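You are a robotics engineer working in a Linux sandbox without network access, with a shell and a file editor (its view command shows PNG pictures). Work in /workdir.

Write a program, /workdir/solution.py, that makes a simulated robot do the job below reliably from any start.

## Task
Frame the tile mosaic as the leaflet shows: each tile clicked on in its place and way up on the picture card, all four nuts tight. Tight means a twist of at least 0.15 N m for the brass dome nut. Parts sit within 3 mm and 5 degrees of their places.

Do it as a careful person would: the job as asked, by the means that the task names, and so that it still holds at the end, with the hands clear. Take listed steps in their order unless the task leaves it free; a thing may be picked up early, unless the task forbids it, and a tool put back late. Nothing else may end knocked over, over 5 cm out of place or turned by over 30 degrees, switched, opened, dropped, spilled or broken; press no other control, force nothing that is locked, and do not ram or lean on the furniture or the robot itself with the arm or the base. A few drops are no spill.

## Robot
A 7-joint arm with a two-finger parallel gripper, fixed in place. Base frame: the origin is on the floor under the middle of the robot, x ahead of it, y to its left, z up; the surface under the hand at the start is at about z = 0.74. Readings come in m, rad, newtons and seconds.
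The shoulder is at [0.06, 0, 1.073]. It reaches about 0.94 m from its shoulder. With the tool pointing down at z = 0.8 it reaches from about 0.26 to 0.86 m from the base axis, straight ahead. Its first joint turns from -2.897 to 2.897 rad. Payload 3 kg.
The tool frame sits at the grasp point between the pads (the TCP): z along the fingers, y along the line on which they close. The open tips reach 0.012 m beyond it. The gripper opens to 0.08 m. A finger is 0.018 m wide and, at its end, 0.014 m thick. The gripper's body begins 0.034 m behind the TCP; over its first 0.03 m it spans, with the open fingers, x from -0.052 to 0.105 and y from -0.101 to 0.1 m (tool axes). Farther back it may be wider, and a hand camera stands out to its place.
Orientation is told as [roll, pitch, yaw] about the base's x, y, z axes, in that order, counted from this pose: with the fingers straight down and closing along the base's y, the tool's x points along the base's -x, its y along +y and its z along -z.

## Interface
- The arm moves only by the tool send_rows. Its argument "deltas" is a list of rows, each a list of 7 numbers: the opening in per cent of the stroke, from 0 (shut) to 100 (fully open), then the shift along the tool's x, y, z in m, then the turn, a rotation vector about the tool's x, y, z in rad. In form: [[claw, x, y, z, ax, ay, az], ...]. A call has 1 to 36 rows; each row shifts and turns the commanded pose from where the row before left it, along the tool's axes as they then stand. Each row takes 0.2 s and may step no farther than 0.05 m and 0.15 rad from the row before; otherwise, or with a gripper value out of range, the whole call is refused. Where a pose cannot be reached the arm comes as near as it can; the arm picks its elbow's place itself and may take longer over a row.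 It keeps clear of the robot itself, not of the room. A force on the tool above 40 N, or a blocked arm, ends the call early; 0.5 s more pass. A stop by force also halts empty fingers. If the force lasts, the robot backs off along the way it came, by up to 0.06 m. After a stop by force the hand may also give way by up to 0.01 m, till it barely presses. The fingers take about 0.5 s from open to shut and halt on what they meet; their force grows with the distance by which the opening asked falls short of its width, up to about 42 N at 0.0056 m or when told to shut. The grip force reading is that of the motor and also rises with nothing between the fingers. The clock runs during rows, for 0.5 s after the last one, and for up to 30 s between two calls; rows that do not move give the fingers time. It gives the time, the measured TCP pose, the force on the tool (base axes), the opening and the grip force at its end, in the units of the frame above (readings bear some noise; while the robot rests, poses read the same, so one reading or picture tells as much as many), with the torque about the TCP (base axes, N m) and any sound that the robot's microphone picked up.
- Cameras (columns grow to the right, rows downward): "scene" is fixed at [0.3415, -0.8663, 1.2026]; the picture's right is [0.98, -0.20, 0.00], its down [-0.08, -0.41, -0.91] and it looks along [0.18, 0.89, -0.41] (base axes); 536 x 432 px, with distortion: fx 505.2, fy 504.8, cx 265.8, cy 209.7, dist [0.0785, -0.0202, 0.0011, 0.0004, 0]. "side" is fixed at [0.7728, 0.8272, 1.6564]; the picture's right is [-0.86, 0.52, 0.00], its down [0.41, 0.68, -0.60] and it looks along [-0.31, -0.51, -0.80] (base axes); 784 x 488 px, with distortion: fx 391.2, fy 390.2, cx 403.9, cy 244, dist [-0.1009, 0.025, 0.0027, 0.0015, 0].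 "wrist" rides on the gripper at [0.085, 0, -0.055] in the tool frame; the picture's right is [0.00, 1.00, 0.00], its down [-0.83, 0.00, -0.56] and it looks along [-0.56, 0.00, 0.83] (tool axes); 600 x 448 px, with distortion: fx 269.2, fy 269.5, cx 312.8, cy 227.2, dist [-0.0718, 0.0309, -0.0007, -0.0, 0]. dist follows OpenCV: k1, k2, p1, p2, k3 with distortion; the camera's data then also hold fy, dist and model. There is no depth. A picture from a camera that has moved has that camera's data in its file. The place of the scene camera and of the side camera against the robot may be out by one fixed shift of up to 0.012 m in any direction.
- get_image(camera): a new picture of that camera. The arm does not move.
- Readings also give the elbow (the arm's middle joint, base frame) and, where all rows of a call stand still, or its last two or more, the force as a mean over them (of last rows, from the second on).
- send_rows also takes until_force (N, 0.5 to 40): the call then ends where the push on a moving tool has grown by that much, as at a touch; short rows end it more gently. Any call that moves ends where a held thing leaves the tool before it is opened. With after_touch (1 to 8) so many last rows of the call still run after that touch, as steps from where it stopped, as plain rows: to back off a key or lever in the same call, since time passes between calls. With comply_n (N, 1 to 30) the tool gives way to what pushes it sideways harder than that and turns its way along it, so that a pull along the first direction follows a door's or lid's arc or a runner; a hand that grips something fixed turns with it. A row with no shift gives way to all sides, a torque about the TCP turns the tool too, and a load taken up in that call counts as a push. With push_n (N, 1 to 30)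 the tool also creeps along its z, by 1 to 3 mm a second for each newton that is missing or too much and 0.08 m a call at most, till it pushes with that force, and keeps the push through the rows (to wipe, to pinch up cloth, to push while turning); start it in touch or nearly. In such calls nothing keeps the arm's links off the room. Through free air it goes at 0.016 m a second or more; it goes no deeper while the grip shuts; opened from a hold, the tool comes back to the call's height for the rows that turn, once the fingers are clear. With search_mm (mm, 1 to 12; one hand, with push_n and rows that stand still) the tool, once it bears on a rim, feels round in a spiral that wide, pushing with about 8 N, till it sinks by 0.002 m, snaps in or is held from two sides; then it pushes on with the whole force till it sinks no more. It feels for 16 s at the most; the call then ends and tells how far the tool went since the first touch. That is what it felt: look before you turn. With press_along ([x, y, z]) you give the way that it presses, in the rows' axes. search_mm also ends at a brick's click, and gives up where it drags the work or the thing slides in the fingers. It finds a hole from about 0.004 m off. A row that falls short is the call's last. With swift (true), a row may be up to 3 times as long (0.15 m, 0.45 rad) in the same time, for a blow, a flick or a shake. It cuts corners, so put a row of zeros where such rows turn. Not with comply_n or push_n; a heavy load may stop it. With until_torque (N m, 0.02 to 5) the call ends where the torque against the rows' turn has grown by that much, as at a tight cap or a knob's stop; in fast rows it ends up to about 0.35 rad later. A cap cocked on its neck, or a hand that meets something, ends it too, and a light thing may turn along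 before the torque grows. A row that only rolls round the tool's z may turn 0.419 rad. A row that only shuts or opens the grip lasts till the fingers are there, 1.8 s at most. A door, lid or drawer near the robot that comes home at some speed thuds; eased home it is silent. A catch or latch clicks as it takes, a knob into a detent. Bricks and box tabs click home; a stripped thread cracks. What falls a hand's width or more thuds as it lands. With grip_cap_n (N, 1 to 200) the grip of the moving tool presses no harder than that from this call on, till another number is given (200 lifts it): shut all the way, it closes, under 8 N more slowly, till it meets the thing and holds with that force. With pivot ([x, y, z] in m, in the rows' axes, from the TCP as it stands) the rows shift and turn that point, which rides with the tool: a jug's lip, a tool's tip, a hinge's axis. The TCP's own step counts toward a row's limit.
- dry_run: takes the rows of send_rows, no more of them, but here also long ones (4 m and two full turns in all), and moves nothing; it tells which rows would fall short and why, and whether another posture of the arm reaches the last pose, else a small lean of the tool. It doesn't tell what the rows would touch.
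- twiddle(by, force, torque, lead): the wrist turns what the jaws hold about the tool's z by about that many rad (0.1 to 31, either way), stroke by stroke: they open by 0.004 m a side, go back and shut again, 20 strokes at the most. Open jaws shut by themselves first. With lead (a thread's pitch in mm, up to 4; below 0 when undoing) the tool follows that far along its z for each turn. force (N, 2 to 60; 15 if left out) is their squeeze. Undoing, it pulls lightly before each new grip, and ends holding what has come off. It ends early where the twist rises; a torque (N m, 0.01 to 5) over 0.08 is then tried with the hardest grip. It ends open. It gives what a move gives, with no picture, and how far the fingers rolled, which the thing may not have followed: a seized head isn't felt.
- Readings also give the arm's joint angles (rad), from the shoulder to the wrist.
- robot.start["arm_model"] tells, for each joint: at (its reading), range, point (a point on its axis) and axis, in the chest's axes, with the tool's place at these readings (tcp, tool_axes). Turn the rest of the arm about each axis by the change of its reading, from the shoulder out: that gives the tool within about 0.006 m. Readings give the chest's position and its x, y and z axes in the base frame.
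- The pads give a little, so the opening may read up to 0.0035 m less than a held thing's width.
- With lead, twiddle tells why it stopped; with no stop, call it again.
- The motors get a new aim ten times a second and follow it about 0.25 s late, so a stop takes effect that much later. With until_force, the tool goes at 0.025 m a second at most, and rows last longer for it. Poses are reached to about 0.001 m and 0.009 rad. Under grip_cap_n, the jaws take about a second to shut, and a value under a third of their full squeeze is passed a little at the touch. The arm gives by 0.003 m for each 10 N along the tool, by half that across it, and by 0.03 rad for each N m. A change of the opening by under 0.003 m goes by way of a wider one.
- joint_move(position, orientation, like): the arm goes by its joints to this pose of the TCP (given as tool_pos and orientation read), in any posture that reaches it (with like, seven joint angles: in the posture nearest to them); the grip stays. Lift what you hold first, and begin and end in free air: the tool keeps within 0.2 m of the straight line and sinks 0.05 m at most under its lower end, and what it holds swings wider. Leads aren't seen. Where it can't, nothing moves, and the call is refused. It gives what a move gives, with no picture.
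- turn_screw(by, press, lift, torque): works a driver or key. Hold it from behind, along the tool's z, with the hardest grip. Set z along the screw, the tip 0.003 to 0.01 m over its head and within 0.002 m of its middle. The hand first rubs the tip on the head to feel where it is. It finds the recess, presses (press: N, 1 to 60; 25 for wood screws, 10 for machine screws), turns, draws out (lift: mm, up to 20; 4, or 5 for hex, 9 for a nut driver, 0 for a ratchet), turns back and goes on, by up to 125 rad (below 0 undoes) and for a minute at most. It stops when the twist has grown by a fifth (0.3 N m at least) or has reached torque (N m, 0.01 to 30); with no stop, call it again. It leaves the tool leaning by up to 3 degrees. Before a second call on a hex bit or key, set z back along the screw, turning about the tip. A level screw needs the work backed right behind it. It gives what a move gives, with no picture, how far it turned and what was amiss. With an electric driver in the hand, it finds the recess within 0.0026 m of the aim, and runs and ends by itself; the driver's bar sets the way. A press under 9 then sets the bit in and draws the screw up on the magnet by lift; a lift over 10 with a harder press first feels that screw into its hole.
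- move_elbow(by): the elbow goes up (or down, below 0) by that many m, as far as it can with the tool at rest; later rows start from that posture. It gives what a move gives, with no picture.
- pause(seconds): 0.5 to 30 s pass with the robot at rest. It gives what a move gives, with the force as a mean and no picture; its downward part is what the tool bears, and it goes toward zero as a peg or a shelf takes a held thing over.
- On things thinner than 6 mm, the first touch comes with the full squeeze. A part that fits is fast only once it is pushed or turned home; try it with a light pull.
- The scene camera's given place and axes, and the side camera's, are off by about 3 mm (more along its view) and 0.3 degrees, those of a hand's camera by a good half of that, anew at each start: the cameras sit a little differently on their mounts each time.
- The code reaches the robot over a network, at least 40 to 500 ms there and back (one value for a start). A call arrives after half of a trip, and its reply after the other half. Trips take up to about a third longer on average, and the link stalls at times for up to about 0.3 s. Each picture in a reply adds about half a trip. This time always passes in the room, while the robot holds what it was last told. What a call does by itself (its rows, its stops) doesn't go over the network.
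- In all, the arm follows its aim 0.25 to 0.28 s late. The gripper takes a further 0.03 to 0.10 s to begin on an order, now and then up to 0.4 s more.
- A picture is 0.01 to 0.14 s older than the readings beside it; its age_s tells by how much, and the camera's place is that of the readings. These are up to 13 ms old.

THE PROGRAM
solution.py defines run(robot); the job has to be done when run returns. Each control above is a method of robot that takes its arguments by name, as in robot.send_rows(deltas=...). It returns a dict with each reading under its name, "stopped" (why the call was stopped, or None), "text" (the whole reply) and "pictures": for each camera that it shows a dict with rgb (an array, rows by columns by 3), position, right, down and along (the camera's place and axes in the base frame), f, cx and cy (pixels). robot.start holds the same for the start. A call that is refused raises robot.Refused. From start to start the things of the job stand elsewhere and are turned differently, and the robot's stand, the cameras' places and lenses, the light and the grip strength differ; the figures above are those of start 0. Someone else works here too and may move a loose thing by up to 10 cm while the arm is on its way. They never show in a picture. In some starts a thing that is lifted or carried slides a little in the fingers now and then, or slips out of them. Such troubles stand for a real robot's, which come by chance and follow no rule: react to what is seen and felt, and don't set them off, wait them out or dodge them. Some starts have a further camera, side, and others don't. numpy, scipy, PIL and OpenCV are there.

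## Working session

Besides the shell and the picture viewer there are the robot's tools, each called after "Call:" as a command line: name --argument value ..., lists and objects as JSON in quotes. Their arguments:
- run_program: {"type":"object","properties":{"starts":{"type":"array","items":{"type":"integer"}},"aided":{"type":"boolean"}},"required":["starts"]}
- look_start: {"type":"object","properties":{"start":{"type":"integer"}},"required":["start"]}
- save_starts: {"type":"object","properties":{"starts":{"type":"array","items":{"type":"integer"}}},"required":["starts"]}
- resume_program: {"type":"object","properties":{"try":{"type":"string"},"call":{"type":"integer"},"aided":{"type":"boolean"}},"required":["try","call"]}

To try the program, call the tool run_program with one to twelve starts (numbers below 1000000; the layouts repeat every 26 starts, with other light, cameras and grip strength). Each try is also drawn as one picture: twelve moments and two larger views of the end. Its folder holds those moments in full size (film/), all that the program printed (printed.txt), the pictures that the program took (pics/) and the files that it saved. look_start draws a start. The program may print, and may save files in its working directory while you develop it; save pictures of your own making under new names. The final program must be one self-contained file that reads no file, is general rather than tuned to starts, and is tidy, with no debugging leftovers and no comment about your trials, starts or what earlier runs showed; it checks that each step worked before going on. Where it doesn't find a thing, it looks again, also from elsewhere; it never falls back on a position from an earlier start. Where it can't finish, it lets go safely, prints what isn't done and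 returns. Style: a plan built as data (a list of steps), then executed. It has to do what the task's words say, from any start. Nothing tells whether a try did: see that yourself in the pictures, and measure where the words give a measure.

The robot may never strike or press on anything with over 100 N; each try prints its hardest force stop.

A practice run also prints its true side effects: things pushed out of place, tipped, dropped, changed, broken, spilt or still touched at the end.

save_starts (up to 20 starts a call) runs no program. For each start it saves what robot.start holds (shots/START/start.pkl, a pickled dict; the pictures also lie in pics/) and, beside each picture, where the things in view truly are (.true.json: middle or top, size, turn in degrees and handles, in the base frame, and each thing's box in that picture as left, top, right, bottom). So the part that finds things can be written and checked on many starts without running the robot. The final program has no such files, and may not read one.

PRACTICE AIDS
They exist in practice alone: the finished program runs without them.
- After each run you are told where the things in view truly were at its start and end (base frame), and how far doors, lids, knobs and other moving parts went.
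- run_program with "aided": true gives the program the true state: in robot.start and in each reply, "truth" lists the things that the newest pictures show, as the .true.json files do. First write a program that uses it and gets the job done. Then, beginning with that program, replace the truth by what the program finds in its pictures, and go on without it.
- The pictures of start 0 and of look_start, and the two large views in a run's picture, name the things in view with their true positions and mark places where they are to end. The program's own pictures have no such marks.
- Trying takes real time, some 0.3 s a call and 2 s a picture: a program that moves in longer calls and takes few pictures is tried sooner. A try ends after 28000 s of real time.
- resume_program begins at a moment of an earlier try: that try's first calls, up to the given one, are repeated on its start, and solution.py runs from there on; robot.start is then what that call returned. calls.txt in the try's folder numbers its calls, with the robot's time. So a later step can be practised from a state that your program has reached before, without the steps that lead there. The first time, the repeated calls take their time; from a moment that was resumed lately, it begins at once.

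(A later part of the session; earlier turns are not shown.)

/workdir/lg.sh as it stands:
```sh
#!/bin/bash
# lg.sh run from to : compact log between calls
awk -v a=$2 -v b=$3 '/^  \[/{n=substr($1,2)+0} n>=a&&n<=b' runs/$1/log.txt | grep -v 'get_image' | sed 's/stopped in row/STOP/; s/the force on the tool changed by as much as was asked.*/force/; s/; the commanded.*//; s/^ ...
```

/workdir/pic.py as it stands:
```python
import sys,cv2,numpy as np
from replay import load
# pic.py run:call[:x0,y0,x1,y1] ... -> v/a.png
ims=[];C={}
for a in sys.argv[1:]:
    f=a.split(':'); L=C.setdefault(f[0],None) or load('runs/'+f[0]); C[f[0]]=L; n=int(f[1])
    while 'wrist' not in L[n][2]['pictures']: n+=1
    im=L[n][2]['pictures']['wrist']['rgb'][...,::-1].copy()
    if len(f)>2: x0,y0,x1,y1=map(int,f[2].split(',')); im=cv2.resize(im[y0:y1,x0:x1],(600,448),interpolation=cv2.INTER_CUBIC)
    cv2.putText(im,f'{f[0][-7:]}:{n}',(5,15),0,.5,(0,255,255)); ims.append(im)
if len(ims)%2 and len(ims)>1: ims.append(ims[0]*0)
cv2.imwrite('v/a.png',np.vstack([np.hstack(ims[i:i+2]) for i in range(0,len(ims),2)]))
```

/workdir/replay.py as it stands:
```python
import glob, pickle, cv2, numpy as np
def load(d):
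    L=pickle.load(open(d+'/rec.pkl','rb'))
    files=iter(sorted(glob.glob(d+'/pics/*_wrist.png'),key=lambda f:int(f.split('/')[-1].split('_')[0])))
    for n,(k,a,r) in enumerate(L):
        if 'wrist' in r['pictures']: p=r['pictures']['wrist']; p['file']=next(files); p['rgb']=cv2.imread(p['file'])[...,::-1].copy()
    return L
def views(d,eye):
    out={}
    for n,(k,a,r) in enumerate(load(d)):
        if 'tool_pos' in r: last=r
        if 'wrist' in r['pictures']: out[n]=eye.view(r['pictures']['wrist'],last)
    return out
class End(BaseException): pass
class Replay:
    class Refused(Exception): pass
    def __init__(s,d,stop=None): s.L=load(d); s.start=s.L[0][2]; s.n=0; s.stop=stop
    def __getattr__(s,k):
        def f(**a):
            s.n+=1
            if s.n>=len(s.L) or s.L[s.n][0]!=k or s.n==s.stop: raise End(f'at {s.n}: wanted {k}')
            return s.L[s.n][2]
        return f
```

```bash
cd /workdir; grep -n "STEP click on tile 2 of the bottom" runs/020_start108/log.txt | head -3; n=$(grep -m1 "STEP click on tile 2 of the bottom" runs/020_start108/log.txt | awk '{print $NF}'); ./lg.sh 020_start108 $((n+5)) $((n+22)) 200
```

```text
223:STEP click on tile 2 of the bottom row 158
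261:STEP click on tile 2 of the bottom row 182
348:STEP click on tile 2 of the bottom row 237
[163] until_force=6 n=9 claw=68.0 sum=[ 0.   0.  24.4] | t 301.2 [0.5308 0.6027 0.7563] [0.0 0.0 1.436] F [0.7 0.4 -0.4] M [0.01 -0.03 0.0] w 0.068  
[164] grip_cap_n=24 n=1 claw=0.0 sum=[0. 0. 0.] | t 302.8 [0.5308 0.6027 0.7561] [0.0 0.0 1.436] F [0.0 -0.07 0.04] M [-0.03 -0.01 -0.02] w 0.0496  
[165] n=6 claw=0.0 sum=[  0.   0. -62.] | t 304.7 [0.5326 0.6011 0.8183] [-0.002 -0.004 1.435] F [-0.9 0.4 0.1] M [-0.02 0.02 0.0] w 0.0496  
[166] n=36 claw=0.0 sum=[   4.7 -318.6    0.1] | t 312.6 [0.5413 0.1165 0.8192] [0.002 0.0 -1.569] F [-0.01 -0.06 -0.33] M [0.01 0.0 0.03] w 0.0496  
held tile [-2.178   0.3918 -1.3838] [ 0.0097 10.1738 -0.4321] 0.35 0.86
board 0.84 [0.7194 0.4366 0.    ] -2.8501205440269
[168] n=4 claw=0.0 sum=[ 0.8  1.1 37.5] | t 314.4 [0.5415 0.116 0.7817] [0.002 -0.011 -1.583] F [-0.04 0.0 -0.55] M [0.01 0.0 0.02] w 0.0496  
[169] n=3 claw=0.0 sum=[ 1.2  1.  -0. ] | t 315.6 [0.543 0.1175 0.7811] [-0.003 -0.01 -1.578] F [-0.23 0.1 -0.31] M [-0.04 0.03 -0.01] w 0.0496  
[170] n=3 claw=0.0 sum=[-0.3 -0.5 -0.6] | t 316.8 [0.5418 0.1174 0.7808] [-0.003 -0.01 -1.578] F [0.01 -0.16 -0.38] M [-0.03 -0.01 0.02] w 0.0496  
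[171] n=3 claw=0.0 sum=[-0.2  0.7 -0.9] | t 318.2 [0.5431 0.1176 0.7822] [-0.003 -0.01 -1.578] F [0.06 0.16 -0.02] M [0.01 -0.01 0.0] w 0.0496  
[172] until_force=6 n=11 claw=0.0 sum=[ 0.1  0.  12.5] | t 320.8 [0.5425 0.118 0.7739] [0.002 -0.005 -1.579] F [-3.7 2.1 -1.2] M [0.11 0.09 0.02] w 0.0496 STOP 10: force
left align [0.0308 0.8387 1.2058]
[173] grip_cap_n=1 n=1 claw=0.0 sum=[0. 0. 0.] | t 322.1 [0.5428 0.1175 0.7739] [-0.002 -0.008 -1.576] F [-2.49 2.2 -0.23] M [0.03 0.01 -0.01] w 0.05  
[174] n=4 claw=0.0 sum=[ -0.1  -0.  -14. ] | t 323.6 [0.5433 0.118 0.7884] [-0.002 -0.009 -1.578] F [-0.3 -0.8 -1.0] M [0.0 -0.01 0.0] w 0.05  {'heard': 'pop'}
[175] n=12 claw=0.0 sum=[ -0.7  -0.1 -75. ] | t 326.6 [0.5434 0.1171 0.8637] [-0.002 -0.009 -1.578] F [0.02 -0.11 -0.19] M [0.0 -0.04 -0.01] w 0.05  
confirm tile 2 of the bottom row 0.23 [-1.5461 -0.0033 -0.3318] [-0.254  -5.3474  0.4455]
[177] n=19 claw=0.0 sum=[-10.   14.9 -18.3] | t 331.2 [0.5657 0.1209 0.8801] [-0.003 0.196 0.23] F [-0.08 0.18 -0.56] M [-0.01 -0.05 0.0] w 0.05  
TILT pink poured tile [0.566 0.121 0.868] 13.0 12
confirm tile 2 of the bottom row 0.18 [-1.4305 -0.0006  0.2887] [-0.1081 -0.1024 -0.5357]
[179] n=16 claw=0.0 sum=[ 2.2 29.5 -0.1] | t 335.3 [0.5369 0.1386 0.8806] [0.002 0.201 1.739] F [-0.11 0.12 -0.08] M [0.0 -0.03 -0.03] w 0.05  
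TILT pink poured tile [0.537 0.138 0.869] 100.0 12
confirm tile 2 of the bottom row 0.0 [0. 0. 0.] [0. 0. 0.]
```

```bash
cd /workdir && cat ex22.py; grep -v "^TILT" runs/017_start56/log.txt | cut -c1-210 | sed 's/, / /g' | head -24; grep -c . runs/018_start8/log.txt; grep "^  \[172\]" runs/020_start108/log.txt | grep -o "heard.*"; head -3 runs/020_start108/calls.txt; sed -n 170,175p runs/020_start108/calls.txt | cut -c1-100
```

```text
def fn(robot):
    job,plan=Job(robot),build_plan(); arm=job.arm
    for st in plan[:4]:
        if not attempt(job,st): return
    b=job.bench; job.recover()
    job.bring(plan[4][2][0]); job.measure_held(job.look())
    best=None
    for w in b.loose:
        if w.kind is not TILE or w.cell in (8,9): continue
        for turn,sg in itertools.product(sides(TILE),(1,-1)):
            f=w.pose@flat_pose(0,0,0,turn)
            tool=hand_pose(apply(f,(0,-.025-.0395-.006,.0175)),yaw_of(f)+(0 if sg>0 else np.pi))
            pts=apply(f,lattice(span(.03,.01),np.arange(-.115,.11,.01),[.006]))
            c=distance_to(b.solid(without=w),pts).min()
            if usable(b,tool) and usable(b,pose(f[:3,1]*.08)@tool) and b.table[b.cells(pts)].mean()>.95 and (best is None or c>best[0]): best=c,w,f,tool
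    c,w,f,tool=best; way=f[:3,1]; print('! room',c,w.cell)
    name=['red','orange','yellow','green','teal','purple','pink','white'][w.cell]
    job.travel(raised(tool,.06)); arm.settle(tool)
    def wit():
        for t in robot.get_image(camera='wrist')['truth']:
            if t['name'].startswith(name): return np.array(t['centre'])@way*1e3
        return np.nan
    row=lambda w,z=0:[float(w/.0008),0,0,z,0,0,0]
    def A(d): return lambda w:arm.call('send_rows',deltas=[row(w+d)])
    def B(d): return lambda w:arm.call('send_rows',deltas=[row(w+d,-.0002),row(w+d,.0002)])
    def C(d): return lambda w:arm.call('send_rows',deltas=[row(x,.0002*(-1)**i) for i,x in enumerate(np.linspace(w-.005,w+d,10))])
    def D(d):
        def f(w): arm.grip(1); arm.call('send_rows',deltas=[row(w+d)])
        return f
    def E(d):
        def f(w): arm.call('send_rows',deltas=[row(w-.003)]); arm.call('send_rows',deltas=[row(w+d)])
        return f
    def F(d):
        def f(w): arm.grip(200); arm.call('send_rows',deltas=[row(w+d)])
        return f
    def G(d): return lambda w:arm.call('send_rows',deltas=[row(w+d)],grip_cap_n=200)
    def H(d): return lambda w:arm.call('send_rows',deltas=[row(w+d)],grip_cap_n=2)
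    off=arm.tool[:3,3]@way*1e3-wit()+6
    for nm,fun in [('A1.8',A(.0018)),('A3.3',A(.0033)),('A4',A(.004)),('A5',A(.005)),('A.5',A(.0005)),('B1.8',B(.0018)),('C1.8',C(.0018)),('D1.8',D(.0018)),('E1.8',E(.0018)),('F1.8',F(.0018)),('G1.8',G(.0018)),('H1.8',H(.0018))]:
        out=[]
        for rep in range(2):
            arm.grip(24); x0=wit()
            arm.follow(route(arm.tool,pose(way*((x0+off+1.2)/1e3-arm.tool[:3,3]@way))@arm.tool,.002),rest=1)
            x0=wit(); w=arm.width; t=arm.reading['t']; h=arm.tool[:3,3]@way*1e3
            fun(w); dt=arm.reading['t']-t; out.append(f"{w*1e3:.1f}>{arm.width*1e3:.1f} {dt:.1f}s gap {x0+off-h:.1f} moved {wit()-x0:.1f}")
        print('!',nm,' | '.join(out))
def run(robot): devrun(robot,fn)
STEP find the board 0
  [1] send n=12 claw=80.0 sum=[ -72.2 -119.7 -116.3] | t 3.1 [0.4882 0.3344 1.1456] [0.004 0.352 0.665] F [-0.01 -0.13 0.58] M [0.0 -0.01 0.03] w 0.0802  
  [2] get_image
STEP calibrate the camera 2
  [3] send n=30 claw=80.0 sum=[112.   52.1 303.9] | t 11.2 [0.5187 0.0453 0.8999] [0.002 0.358 -3.044] F [0.16 -0.44 0.0] M [-0.01 0.04 0.02] w 0.0802  
  [4] get_image
  [5] send n=17 claw=80.0 sum=[ 34.7 -16.8 -13.5] | t 15.9 [0.5576 0.0413 0.9222] [0.005 0.099 1.674] F [0.09 0.31 0.03] M [-0.03 -0.01 0.0] w 0.0802  
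  [6] get_image
  [7] send n=17 claw=80.0 sum=[-5.7  7.4 18.7] | t 20.6 [0.5534 0.0491 0.9032] [-0.002 0.098 0.103] F [-0.11 -0.04 -0.19] M [0.05 0.0 -0.03] w 0.0802  
  [8] get_image
  [9] send n=16 claw=80.0 sum=[ 62.1  57.7 -23.2] | t 25.0 [0.5226 0.1359 0.9181] [-0.006 -0.295 -1.201] F [-0.04 0.21 0.06] M [-0.01 -0.01 0.02] w 0.0802  
  [10] get_image
calib 4 0.8680175246440307
STEP read the picture card 10
  [11] send n=18 claw=80.0 sum=[-262.3 -137.2    6.7] | t 33.5 [0.6403 -0.1389 1.0056] [-0.004 -0.454 0.002] F [0.47 0.0 0.14] M [0.0 -0.02 0.01] w 0.0802  
  [12] get_image
STEP find the parts 12
  [13] send n=10 claw=80.0 sum=[ -19.3 -254.7 -107.4] | t 37.0 [0.5729 -0.3903 1.1072] [-0.002 0.301 -0.648] F [-0.14 0.21 0.56] M [-0.01 0.01 0.0] w 0.0802  
  [14] get_image
  [15] send n=15 claw=80.0 sum=[172.2 399.4  72.8] | t 41.3 [0.528 0.06 1.1018] [0.0 0.499 0.119] F [-0.15 0.36 -0.19] M [0.0 0.02 0.03] w 0.0802  
  [16] get_image
  [17] send n=14 claw=80.0 sum=[-177.3  348.8  -64.9] | t 45.3 [0.5444 0.4633 1.1032] [0.003 0.195 0.766] F [0.2 0.33 0.02] M [-0.03 -0.01 -0.01] w 0.0802  
  [18] get_image
STEP click on tile 1 of the top row 18
204
heard': 'snap'}
1 2.2 s send_rows
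2 2.3 s get_image
3 9.6 s send_rows
170 316.8 s send_rows
171 318.2 s send_rows
172 320.8 s send_rows
173 322.1 s send_rows
174 323.6 s send_rows
175 326.6 s send_rows
```

```bash
cd /workdir && grep -n "^!\|^stray\|^grasp\|^close\|^STEP" runs/020_start109/log.txt | cut -c1-170 | sed -n '5,200p' | awk 'NR<14 || NR>42' | head -60
```

```text
26:STEP click on tile 1 of the top row 20
27:grasp tile 1 of the top row False None 0.74 [0.8701 0.1139 0.757 ] [2.3937 0.3    0.    ] 0.068
30:close 0.99 [0.3114 0.1903 0.    ]
36:! click on tile 1 of the top row: a finger met something beside the tile
37:STEP click on tile 1 of the top row 27
45:grasp tile 1 of the top row False None 2.7 [0.8974 0.16   0.7587] [-2.6921  0.45    0.    ] 0.07989549935644885
48:close 0.97 [ 0.3382 -0.438   0.    ]
55:! click on tile 1 of the top row: the part has slipped from the jaws
56:STEP click on tile 1 of the top row 42
64:stray 2 [330.9767  82.8677   6.6502] 0.02 False True
65:grasp tile 1 of the top row False None 0.6 [0.8726 0.1267 0.757 ] [2.8527 0.3    0.    ] 0.068
68:close 0.94 [ 0.5012 -0.3485  0.    ]
91:stray 4 [319.6337 -80.8889   7.8907] 0.07 False True
295:! INJECT ('tile', 6) 211
297:! click on tile 3 of the bottom row: the part has slipped from the jaws
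298:STEP click on tile 3 of the bottom row 212
546:stray 1 [351.3384 207.687   29.6907] 0.08 False False
547:! click on tile 3 of the bottom row: the tile cannot be gripped where it lies
548:STEP click on tile 3 of the bottom row 259
568:stray 1 [284.4417 203.3347  44.1215] 2.76 False False
569:! click on tile 3 of the bottom row: the tile cannot be gripped where it lies
570:STEP click on tile 3 of the bottom row 261
592:stray 1 [152.0129 204.8434  36.6647] 0.11 False False
593:! click on tile 3 of the bottom row: the tile cannot be gripped where it lies
594:STEP click on tile 3 of the bottom row 263
794:stray 1 [352.0183 209.0613  29.1394] 0.12 False False
795:! click on tile 3 of the bottom row: the tile cannot be gripped where it lies
796:STEP click on tile 3 of the bottom row 286
824:stray 1 [285.1193 215.1352  34.9077] 2.99 False False
825:! click on tile 3 of the bottom row: the tile cannot be gripped where it lies
826:STEP click on tile 3 of the bottom row 288
978:stray 1 [351.66   208.0223  29.4812] 0.06 False False
979:! click on tile 3 of the bottom row: the tile cannot be gripped where it lies
980:STEP put the hand away 302
981:! Not done: click on tile 3 of the bottom row; click on tile 5 of the bottom row; click on tile 2 of the bottom row; click on tile 4 of the bottom row; look the tiles
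```

```bash
cd /workdir && grep "^!\|^stray\|^grasp\|^close\|^STEP" runs/020_start107/log.txt | cut -c1-150 | tail -42
```

```text
stray 4 [131.5803  -4.4293  21.7545] 2.89 False False
grasp tile 2 of the bottom row False None 1.4 [ 0.4071 -0.5247  0.7729] [-0.6454 -0.3499 -0.0207] 0.068
close 0.59 [ 0.9252 -0.6225  0.    ]
stray 4 [ 309.2142 -113.1281   14.8182] 2.86 False False
grasp tile 2 of the bottom row False None 1.08 [ 0.2084 -0.5905  0.766 ] [ 1.2361 -0.3482 -0.106 ] 0.068
close 0.48 [ 0.4794 -1.1985  0.    ]
! click on tile 2 of the bottom row: the tile does not lie as it did
STEP click on tile 2 of the bottom row 372
stray 4 [ 308.8304 -113.7721   13.5247] 2.87 False False
grasp tile 2 of the bottom row False None 1.02 [ 0.209  -0.5901  0.7647] [ 1.2362 -0.3496 -0.0469] 0.068
close 0.56 [ 1.3508 -1.6443  0.    ]
stray 4 [-253.3353 -218.6071    6.501 ] 0.02 False True
grasp tile 2 of the bottom row True None 0.63 [ 0.5372 -0.1083  0.756 ] [0.6121 0.     0.    ] 0.068
close 0.98 [-0.1293 -0.1719  0.    ]
! click on tile 2 of the bottom row: the tile does not sit right
STEP click on tile 2 of the bottom row 518
stray 4 [-59.9136 -58.3168  26.0263] 0.31 False False
grasp tile 2 of the bottom row False None 1.28 [ 0.5104 -0.356   0.7784] [ 0.919   0.     -0.3072] 0.068
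close 0.99 [-0.203  -0.3497  0.    ]
stray 4 [-319.8179 -159.6541    6.5581] 0.02 False True
grasp tile 2 of the bottom row True None 0.62 [ 0.6259 -0.103   0.756 ] [2.983 0.    0.   ] 0.068
close 0.98 [ 0.5331 -0.1046  0.    ]
! click on tile 2 of the bottom row: the part has slipped from the jaws
STEP click on tile 2 of the bottom row 555
stray 4 [-320.1143 -160.3786    7.5613] 0.05 False True
grasp tile 2 of the bottom row True None 0.62 [ 0.6256 -0.1023  0.756 ] [2.9805 0.     0.    ] 0.068
close 1.0 [ 0.4448 -0.0567  0.    ]
! click on tile 2 of the bottom row: the tile does not sit right
STEP click on tile 2 of the bottom row 588
stray 4 [-90.2943 -49.366   37.8666] 1.57 False False
grasp tile 2 of the bottom row False None 0.7 [ 0.544  -0.3402  0.8062] [-2.2984 -0.35   -0.    ] 0.068
close 0.95 [0.8939 0.2517 0.    ]
! click on tile 2 of the bottom row: the arm fell short (stopped in row 3: the force on the tool passed its limit at 40 N (the readings are from after
STEP click on tile 2 of the bottom row 644
! click on tile 2 of the bottom row: the arm fell short (stopped in row 4: the force on the tool passed its limit at 42 N (the readings are from after
STEP put the hand away 648
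! put the hand away: the arm fell short (stopped in row 4: the force on the tool passed its limit at 44 N (the readings are from after the stop); the 
STEP put the hand away 652
! put the hand away: the arm fell short (stopped in row 4: the force on the tool passed its limit at 53 N (the readings are from after the stop); the 
STEP put the hand away 656
! put the hand away: the arm fell short (stopped in row 4: the force on the tool passed its limit at 59 N (the readings are from after the stop); the 
! Not done: click on tile 2 of the bottom row; click on tile 4 of the bottom row; look the tiles over; lay the top rail; lay the bottom rail; lay the 
```

```bash
cd /workdir && ./lg.sh 020_start107 636 652 250 | grep -v "^TILT\|^ " ; ./lg.sh 020_start109 22 42 200 | grep -v "^ "; python pic.py 020_start107:637 020_start109:22 020_start109:213 020_start109:215
```

```text
[636] n=7 claw=80.0 sum=[-10.1   2.3  15.8] | t 2023.8 [0.5443 -0.3403 0.8799] [0.002 -0.347 -2.295] F [0.0 0.23 -0.43] M [0.01 -0.01 -0.03] w 0.0799  
close 0.95 [0.8939 0.2517 0.    ]
[638] n=5 claw=68.0 sum=[17.6  0.2 46.5] | t 2026.0 [0.5456 -0.3397 0.8302] [-0.005 -0.352 -2.297] F [0.26 -0.18 -0.21] M [0.03 0.01 -0.04] w 0.0683  
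[639] until_force=6 n=9 claw=68.0 sum=[ 8.3  0.1 22.6] | t 2028.5 [0.5448 -0.3399 0.8059] [-0.005 -0.352 -2.297] F [1.0 0.5 -0.7] M [-0.01 0.05 0.02] w 0.0683  
[640] grip_cap_n=24 n=1 claw=0.0 sum=[0. 0. 0.] | t 2030.0 [0.5446 -0.34 0.8058] [-0.005 -0.352 -2.297] F [0.08 -0.02 0.01] M [-0.01 0.04 0.0] w 0.0495  
[641] n=6 claw=0.0 sum=[-21.4  -0.3 -58.2] | t 2032.0 [0.5444 -0.3397 0.869] [-0.005 -0.352 -2.297] F [-1.3 0.4 -1.0] M [-0.01 -0.07 0.03] w 0.0495  
[642] n=15 claw=0.0 sum=[-401.6   33.2  -56.9] | t 2037.7 [0.1743 -0.5861 0.8257] [0.009 0.949 -3.011] F [0.14 -0.53 -0.31] M [0.0 0.02 -0.03] w 0.0495  
held tile [-0.5457 -0.0677  0.9003] [-0.4565  1.2444  1.01  ] 0.77 0.77
[644] n=5 claw=0.0 sum=[-42.6   0.1  31.8] | t 2039.7 [0.1759 -0.5863 0.804] [-0.016 0.955 -3.033] F [0.1 0.5 0.4] M [0.07 0.02 0.0] w 0.0495 STOP 3: the force on the tool passed its limit at 40 N (the readings are from af 
! click on tile 2 of the bottom row: the arm fell short (STOP 3: the force on the tool passed its limit at 40 N (the readings are from after the stop)
STEP click on tile 2 of the bottom row 644
[645] n=3 claw=0.0 sum=[ 18.8  -0.2 -13.3] | t 2041.1 [0.1762 -0.5853 0.8263] [-0.016 0.955 -3.033] F [0.7 -0.1 0.1] M [0.03 0.0 0.0] w 0.0495  
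[646] n=4 claw=0.0 sum=[-0.6  1.6 -1.3] | t 2042.7 [0.1753 -0.5875 0.8271] [0.002 0.953 -2.993] F [-0.2 -0.13 -0.31] M [-0.01 0.01 -0.04] w 0.0495  
held tile [0.1169 0.0292 0.1636] [-0.4231 11.3663  0.8955] 0.8 0.8
[648] n=5 claw=0.0 sum=[-44.6  -0.5  31.5] | t 2044.8 [0.1755 -0.5898 0.8034] [-0.045 0.969 -3.028] F [-0.8 1.4 5.2] M [0.15 -0.01 0.04] w 0.0495 STOP 4: the force on the tool passed its limit at 42 N (the readings are from af 
! click on tile 2 of the bottom row: the arm fell short (STOP 4: the force on the tool passed its limit at 42 N (the readings are from after the stop)
STEP put the hand away 648
[649] n=3 claw=0.0 sum=[ 19.5  -0.6 -13.4] | t 2046.2 [0.1763 -0.589 0.8259] [-0.037 0.967 -3.023] F [-0.2 0.9 0.0] M [0.01 0.01 0.0] w 0.0495  
[650] n=4 claw=0.0 sum=[-0.1 -1.9 -1.2] | t 2047.8 [0.1749 -0.5873 0.8271] [-0.01 0.954 -2.993] F [-0.2 -0.09 -0.16] M [-0.01 0.01 -0.05] w 0.0495  
held tile [ 0.2402 -0.0595 -0.0896] [-0.2904  8.6289  0.6126] 0.81 0.81
[652] n=5 claw=0.0 sum=[-44.5   0.2  31.6] | t 2049.7 [0.1741 -0.5896 0.8036] [-0.04 0.969 -3.004] F [0.9 -0.4 4.4] M [0.1 0.04 0.07] w 0.0495 STOP 4: the force on the tool passed its limit at 44 N (the readings are from af 
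! put the hand away: the arm fell short (STOP 4: the force on the tool passed its limit at 44 N (the readings are from after the stop)
STEP put the hand away 652
close 0.99 [0.3114 0.1903 0.    ]
[23] n=5 claw=68.0 sum=[-20.7   2.2  52.5] | t 64.3 [0.8664 0.1143 0.7802] [-0.004 0.304 2.387] F [0.28 0.08 -0.23] M [-0.01 0.02 0.03] w 0.0682  
[24] n=3 claw=68.0 sum=[ 3.1 -2.6  0.2] | t 65.6 [0.8697 0.1132 0.7798] [0.003 0.293 2.398] F [0.49 -0.13 0.11] M [-0.03 0.01 0.01] w 0.0682  
[25] n=3 claw=68.0 sum=[ 0.2 -1.2 -1.2] | t 67.0 [0.8722 0.1148 0.7806] [-0.003 0.304 2.388] F [-0.17 -0.13 0.01] M [-0.03 0.03 0.02] w 0.0682  
[26] n=3 claw=68.0 sum=[-0.7  1.7 -0.6] | t 68.4 [0.87 0.1142 0.7804] [0.005 0.302 2.389] F [-0.13 0.0 -0.05] M [-0.01 -0.01 -0.01] w 0.0682  
[27] until_force=6 n=8 claw=68.0 sum=[-7.  -0.1 22.4] | t 70.8 [0.8716 0.1146 0.7664] [0.0 0.302 2.39] F [0.3 -0.4 0.3] M [0.04 -0.04 0.01] w 0.0682 STOP 8: force
! click on tile 1 of the top row: a finger met something beside the tile
STEP click on tile 1 of the top row 27
[28] n=7 claw=68.0 sum=[ 18.3   0.  -58.7] | t 73.0 [0.8705 0.1145 0.8274] [0.002 0.302 2.391] F [-0.7 -0.3 0.1] M [0.0 -0.01 0.0] w 0.0682  
[29] n=22 claw=80.0 sum=[ 151.9   34.  -244.2] | t 78.2 [0.7856 -0.0093 1.0902] [0.002 0.003 -0.01] F [-0.29 -0.07 0.02] M [0.01 0.02 0.02] w 0.08  
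[31] n=12 claw=80.0 sum=[170.4 289.5  22.4] | t 81.7 [0.5621 0.2465 1.1045] [0.0 0.497 0.454] F [-0.33 0.33 0.3] M [0.07 0.0 0.01] w 0.08  
[33] n=15 claw=80.0 sum=[-65.9 447.6 -26. ] | t 85.9 [0.2717 0.6111 1.1054] [0.004 0.304 1.241] F [0.0 0.17 0.25] M [0.01 0.0 0.06] w 0.08  
grasp tile 1 of the top row False None 2.7 [0.8974 0.16   0.7587] [-2.6921  0.45    0.    ] 0.07989549935644885
[35] n=32 claw=80.0 sum=[ 457.  -120.4  474. ] | t 99.1 [0.898 0.1596 0.8352] [-0.002 0.449 -2.695] F [0.57 -0.37 0.22] M [0.02 0.0 -0.06] w 0.08  
close 0.97 [ 0.3382 -0.438   0.    ]
[37] n=5 claw=79.9 sum=[-23.1  -0.   47.2] | t 101.2 [0.898 0.1606 0.7821] [0.005 0.457 -2.689] F [0.1 -0.16 -0.35] M [-0.04 -0.01 0.0] w 0.08  
[38] n=3 claw=79.9 sum=[-0.4  0.8 -0.8] | t 102.6 [0.8978 0.1593 0.7822] [-0.003 0.447 -2.684] F [0.15 0.14 -0.1] M [0.02 0.02 0.05] w 0.08  
[39] until_force=6 n=8 claw=79.9 sum=[-10.2   0.1  21.2] | t 105.0 [0.8966 0.1593 0.7593] [-0.003 0.447 -2.686] F [-0.3 0.2 -0.6] M [0.0 0.02 -0.01] w 0.08  
[40] grip_cap_n=24 n=1 claw=0.0 sum=[0. 0. 0.] | t 107.5 [0.8965 0.1592 0.7591] [-0.002 0.445 -2.684] F [-0.09 -0.11 -0.11] M [0.01 0.04 -0.05] w 0.0494  
[41] n=6 claw=0.0 sum=[ 26.7  -0.1 -56. ] | t 109.6 [0.8965 0.1588 0.8204] [-0.003 0.445 -2.684] F [0.1 0.8 0.0] M [0.02 -0.01 -0.05] w 0.0494  
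[42] n=32 claw=0.0 sum=[ 49.9 104.7  23.1] | t 112.9 [0.8443 0.1056 0.8216] [-0.01 0.443 2.356] F [-0.6 0.6 -0.1] M [-0.02 0.0 -0.03] w 0.0061 STOP 12: the held thing left the tool
! click on tile 1 of the top row: the part has slipped from the jaws
STEP click on tile 1 of the top row 42
```

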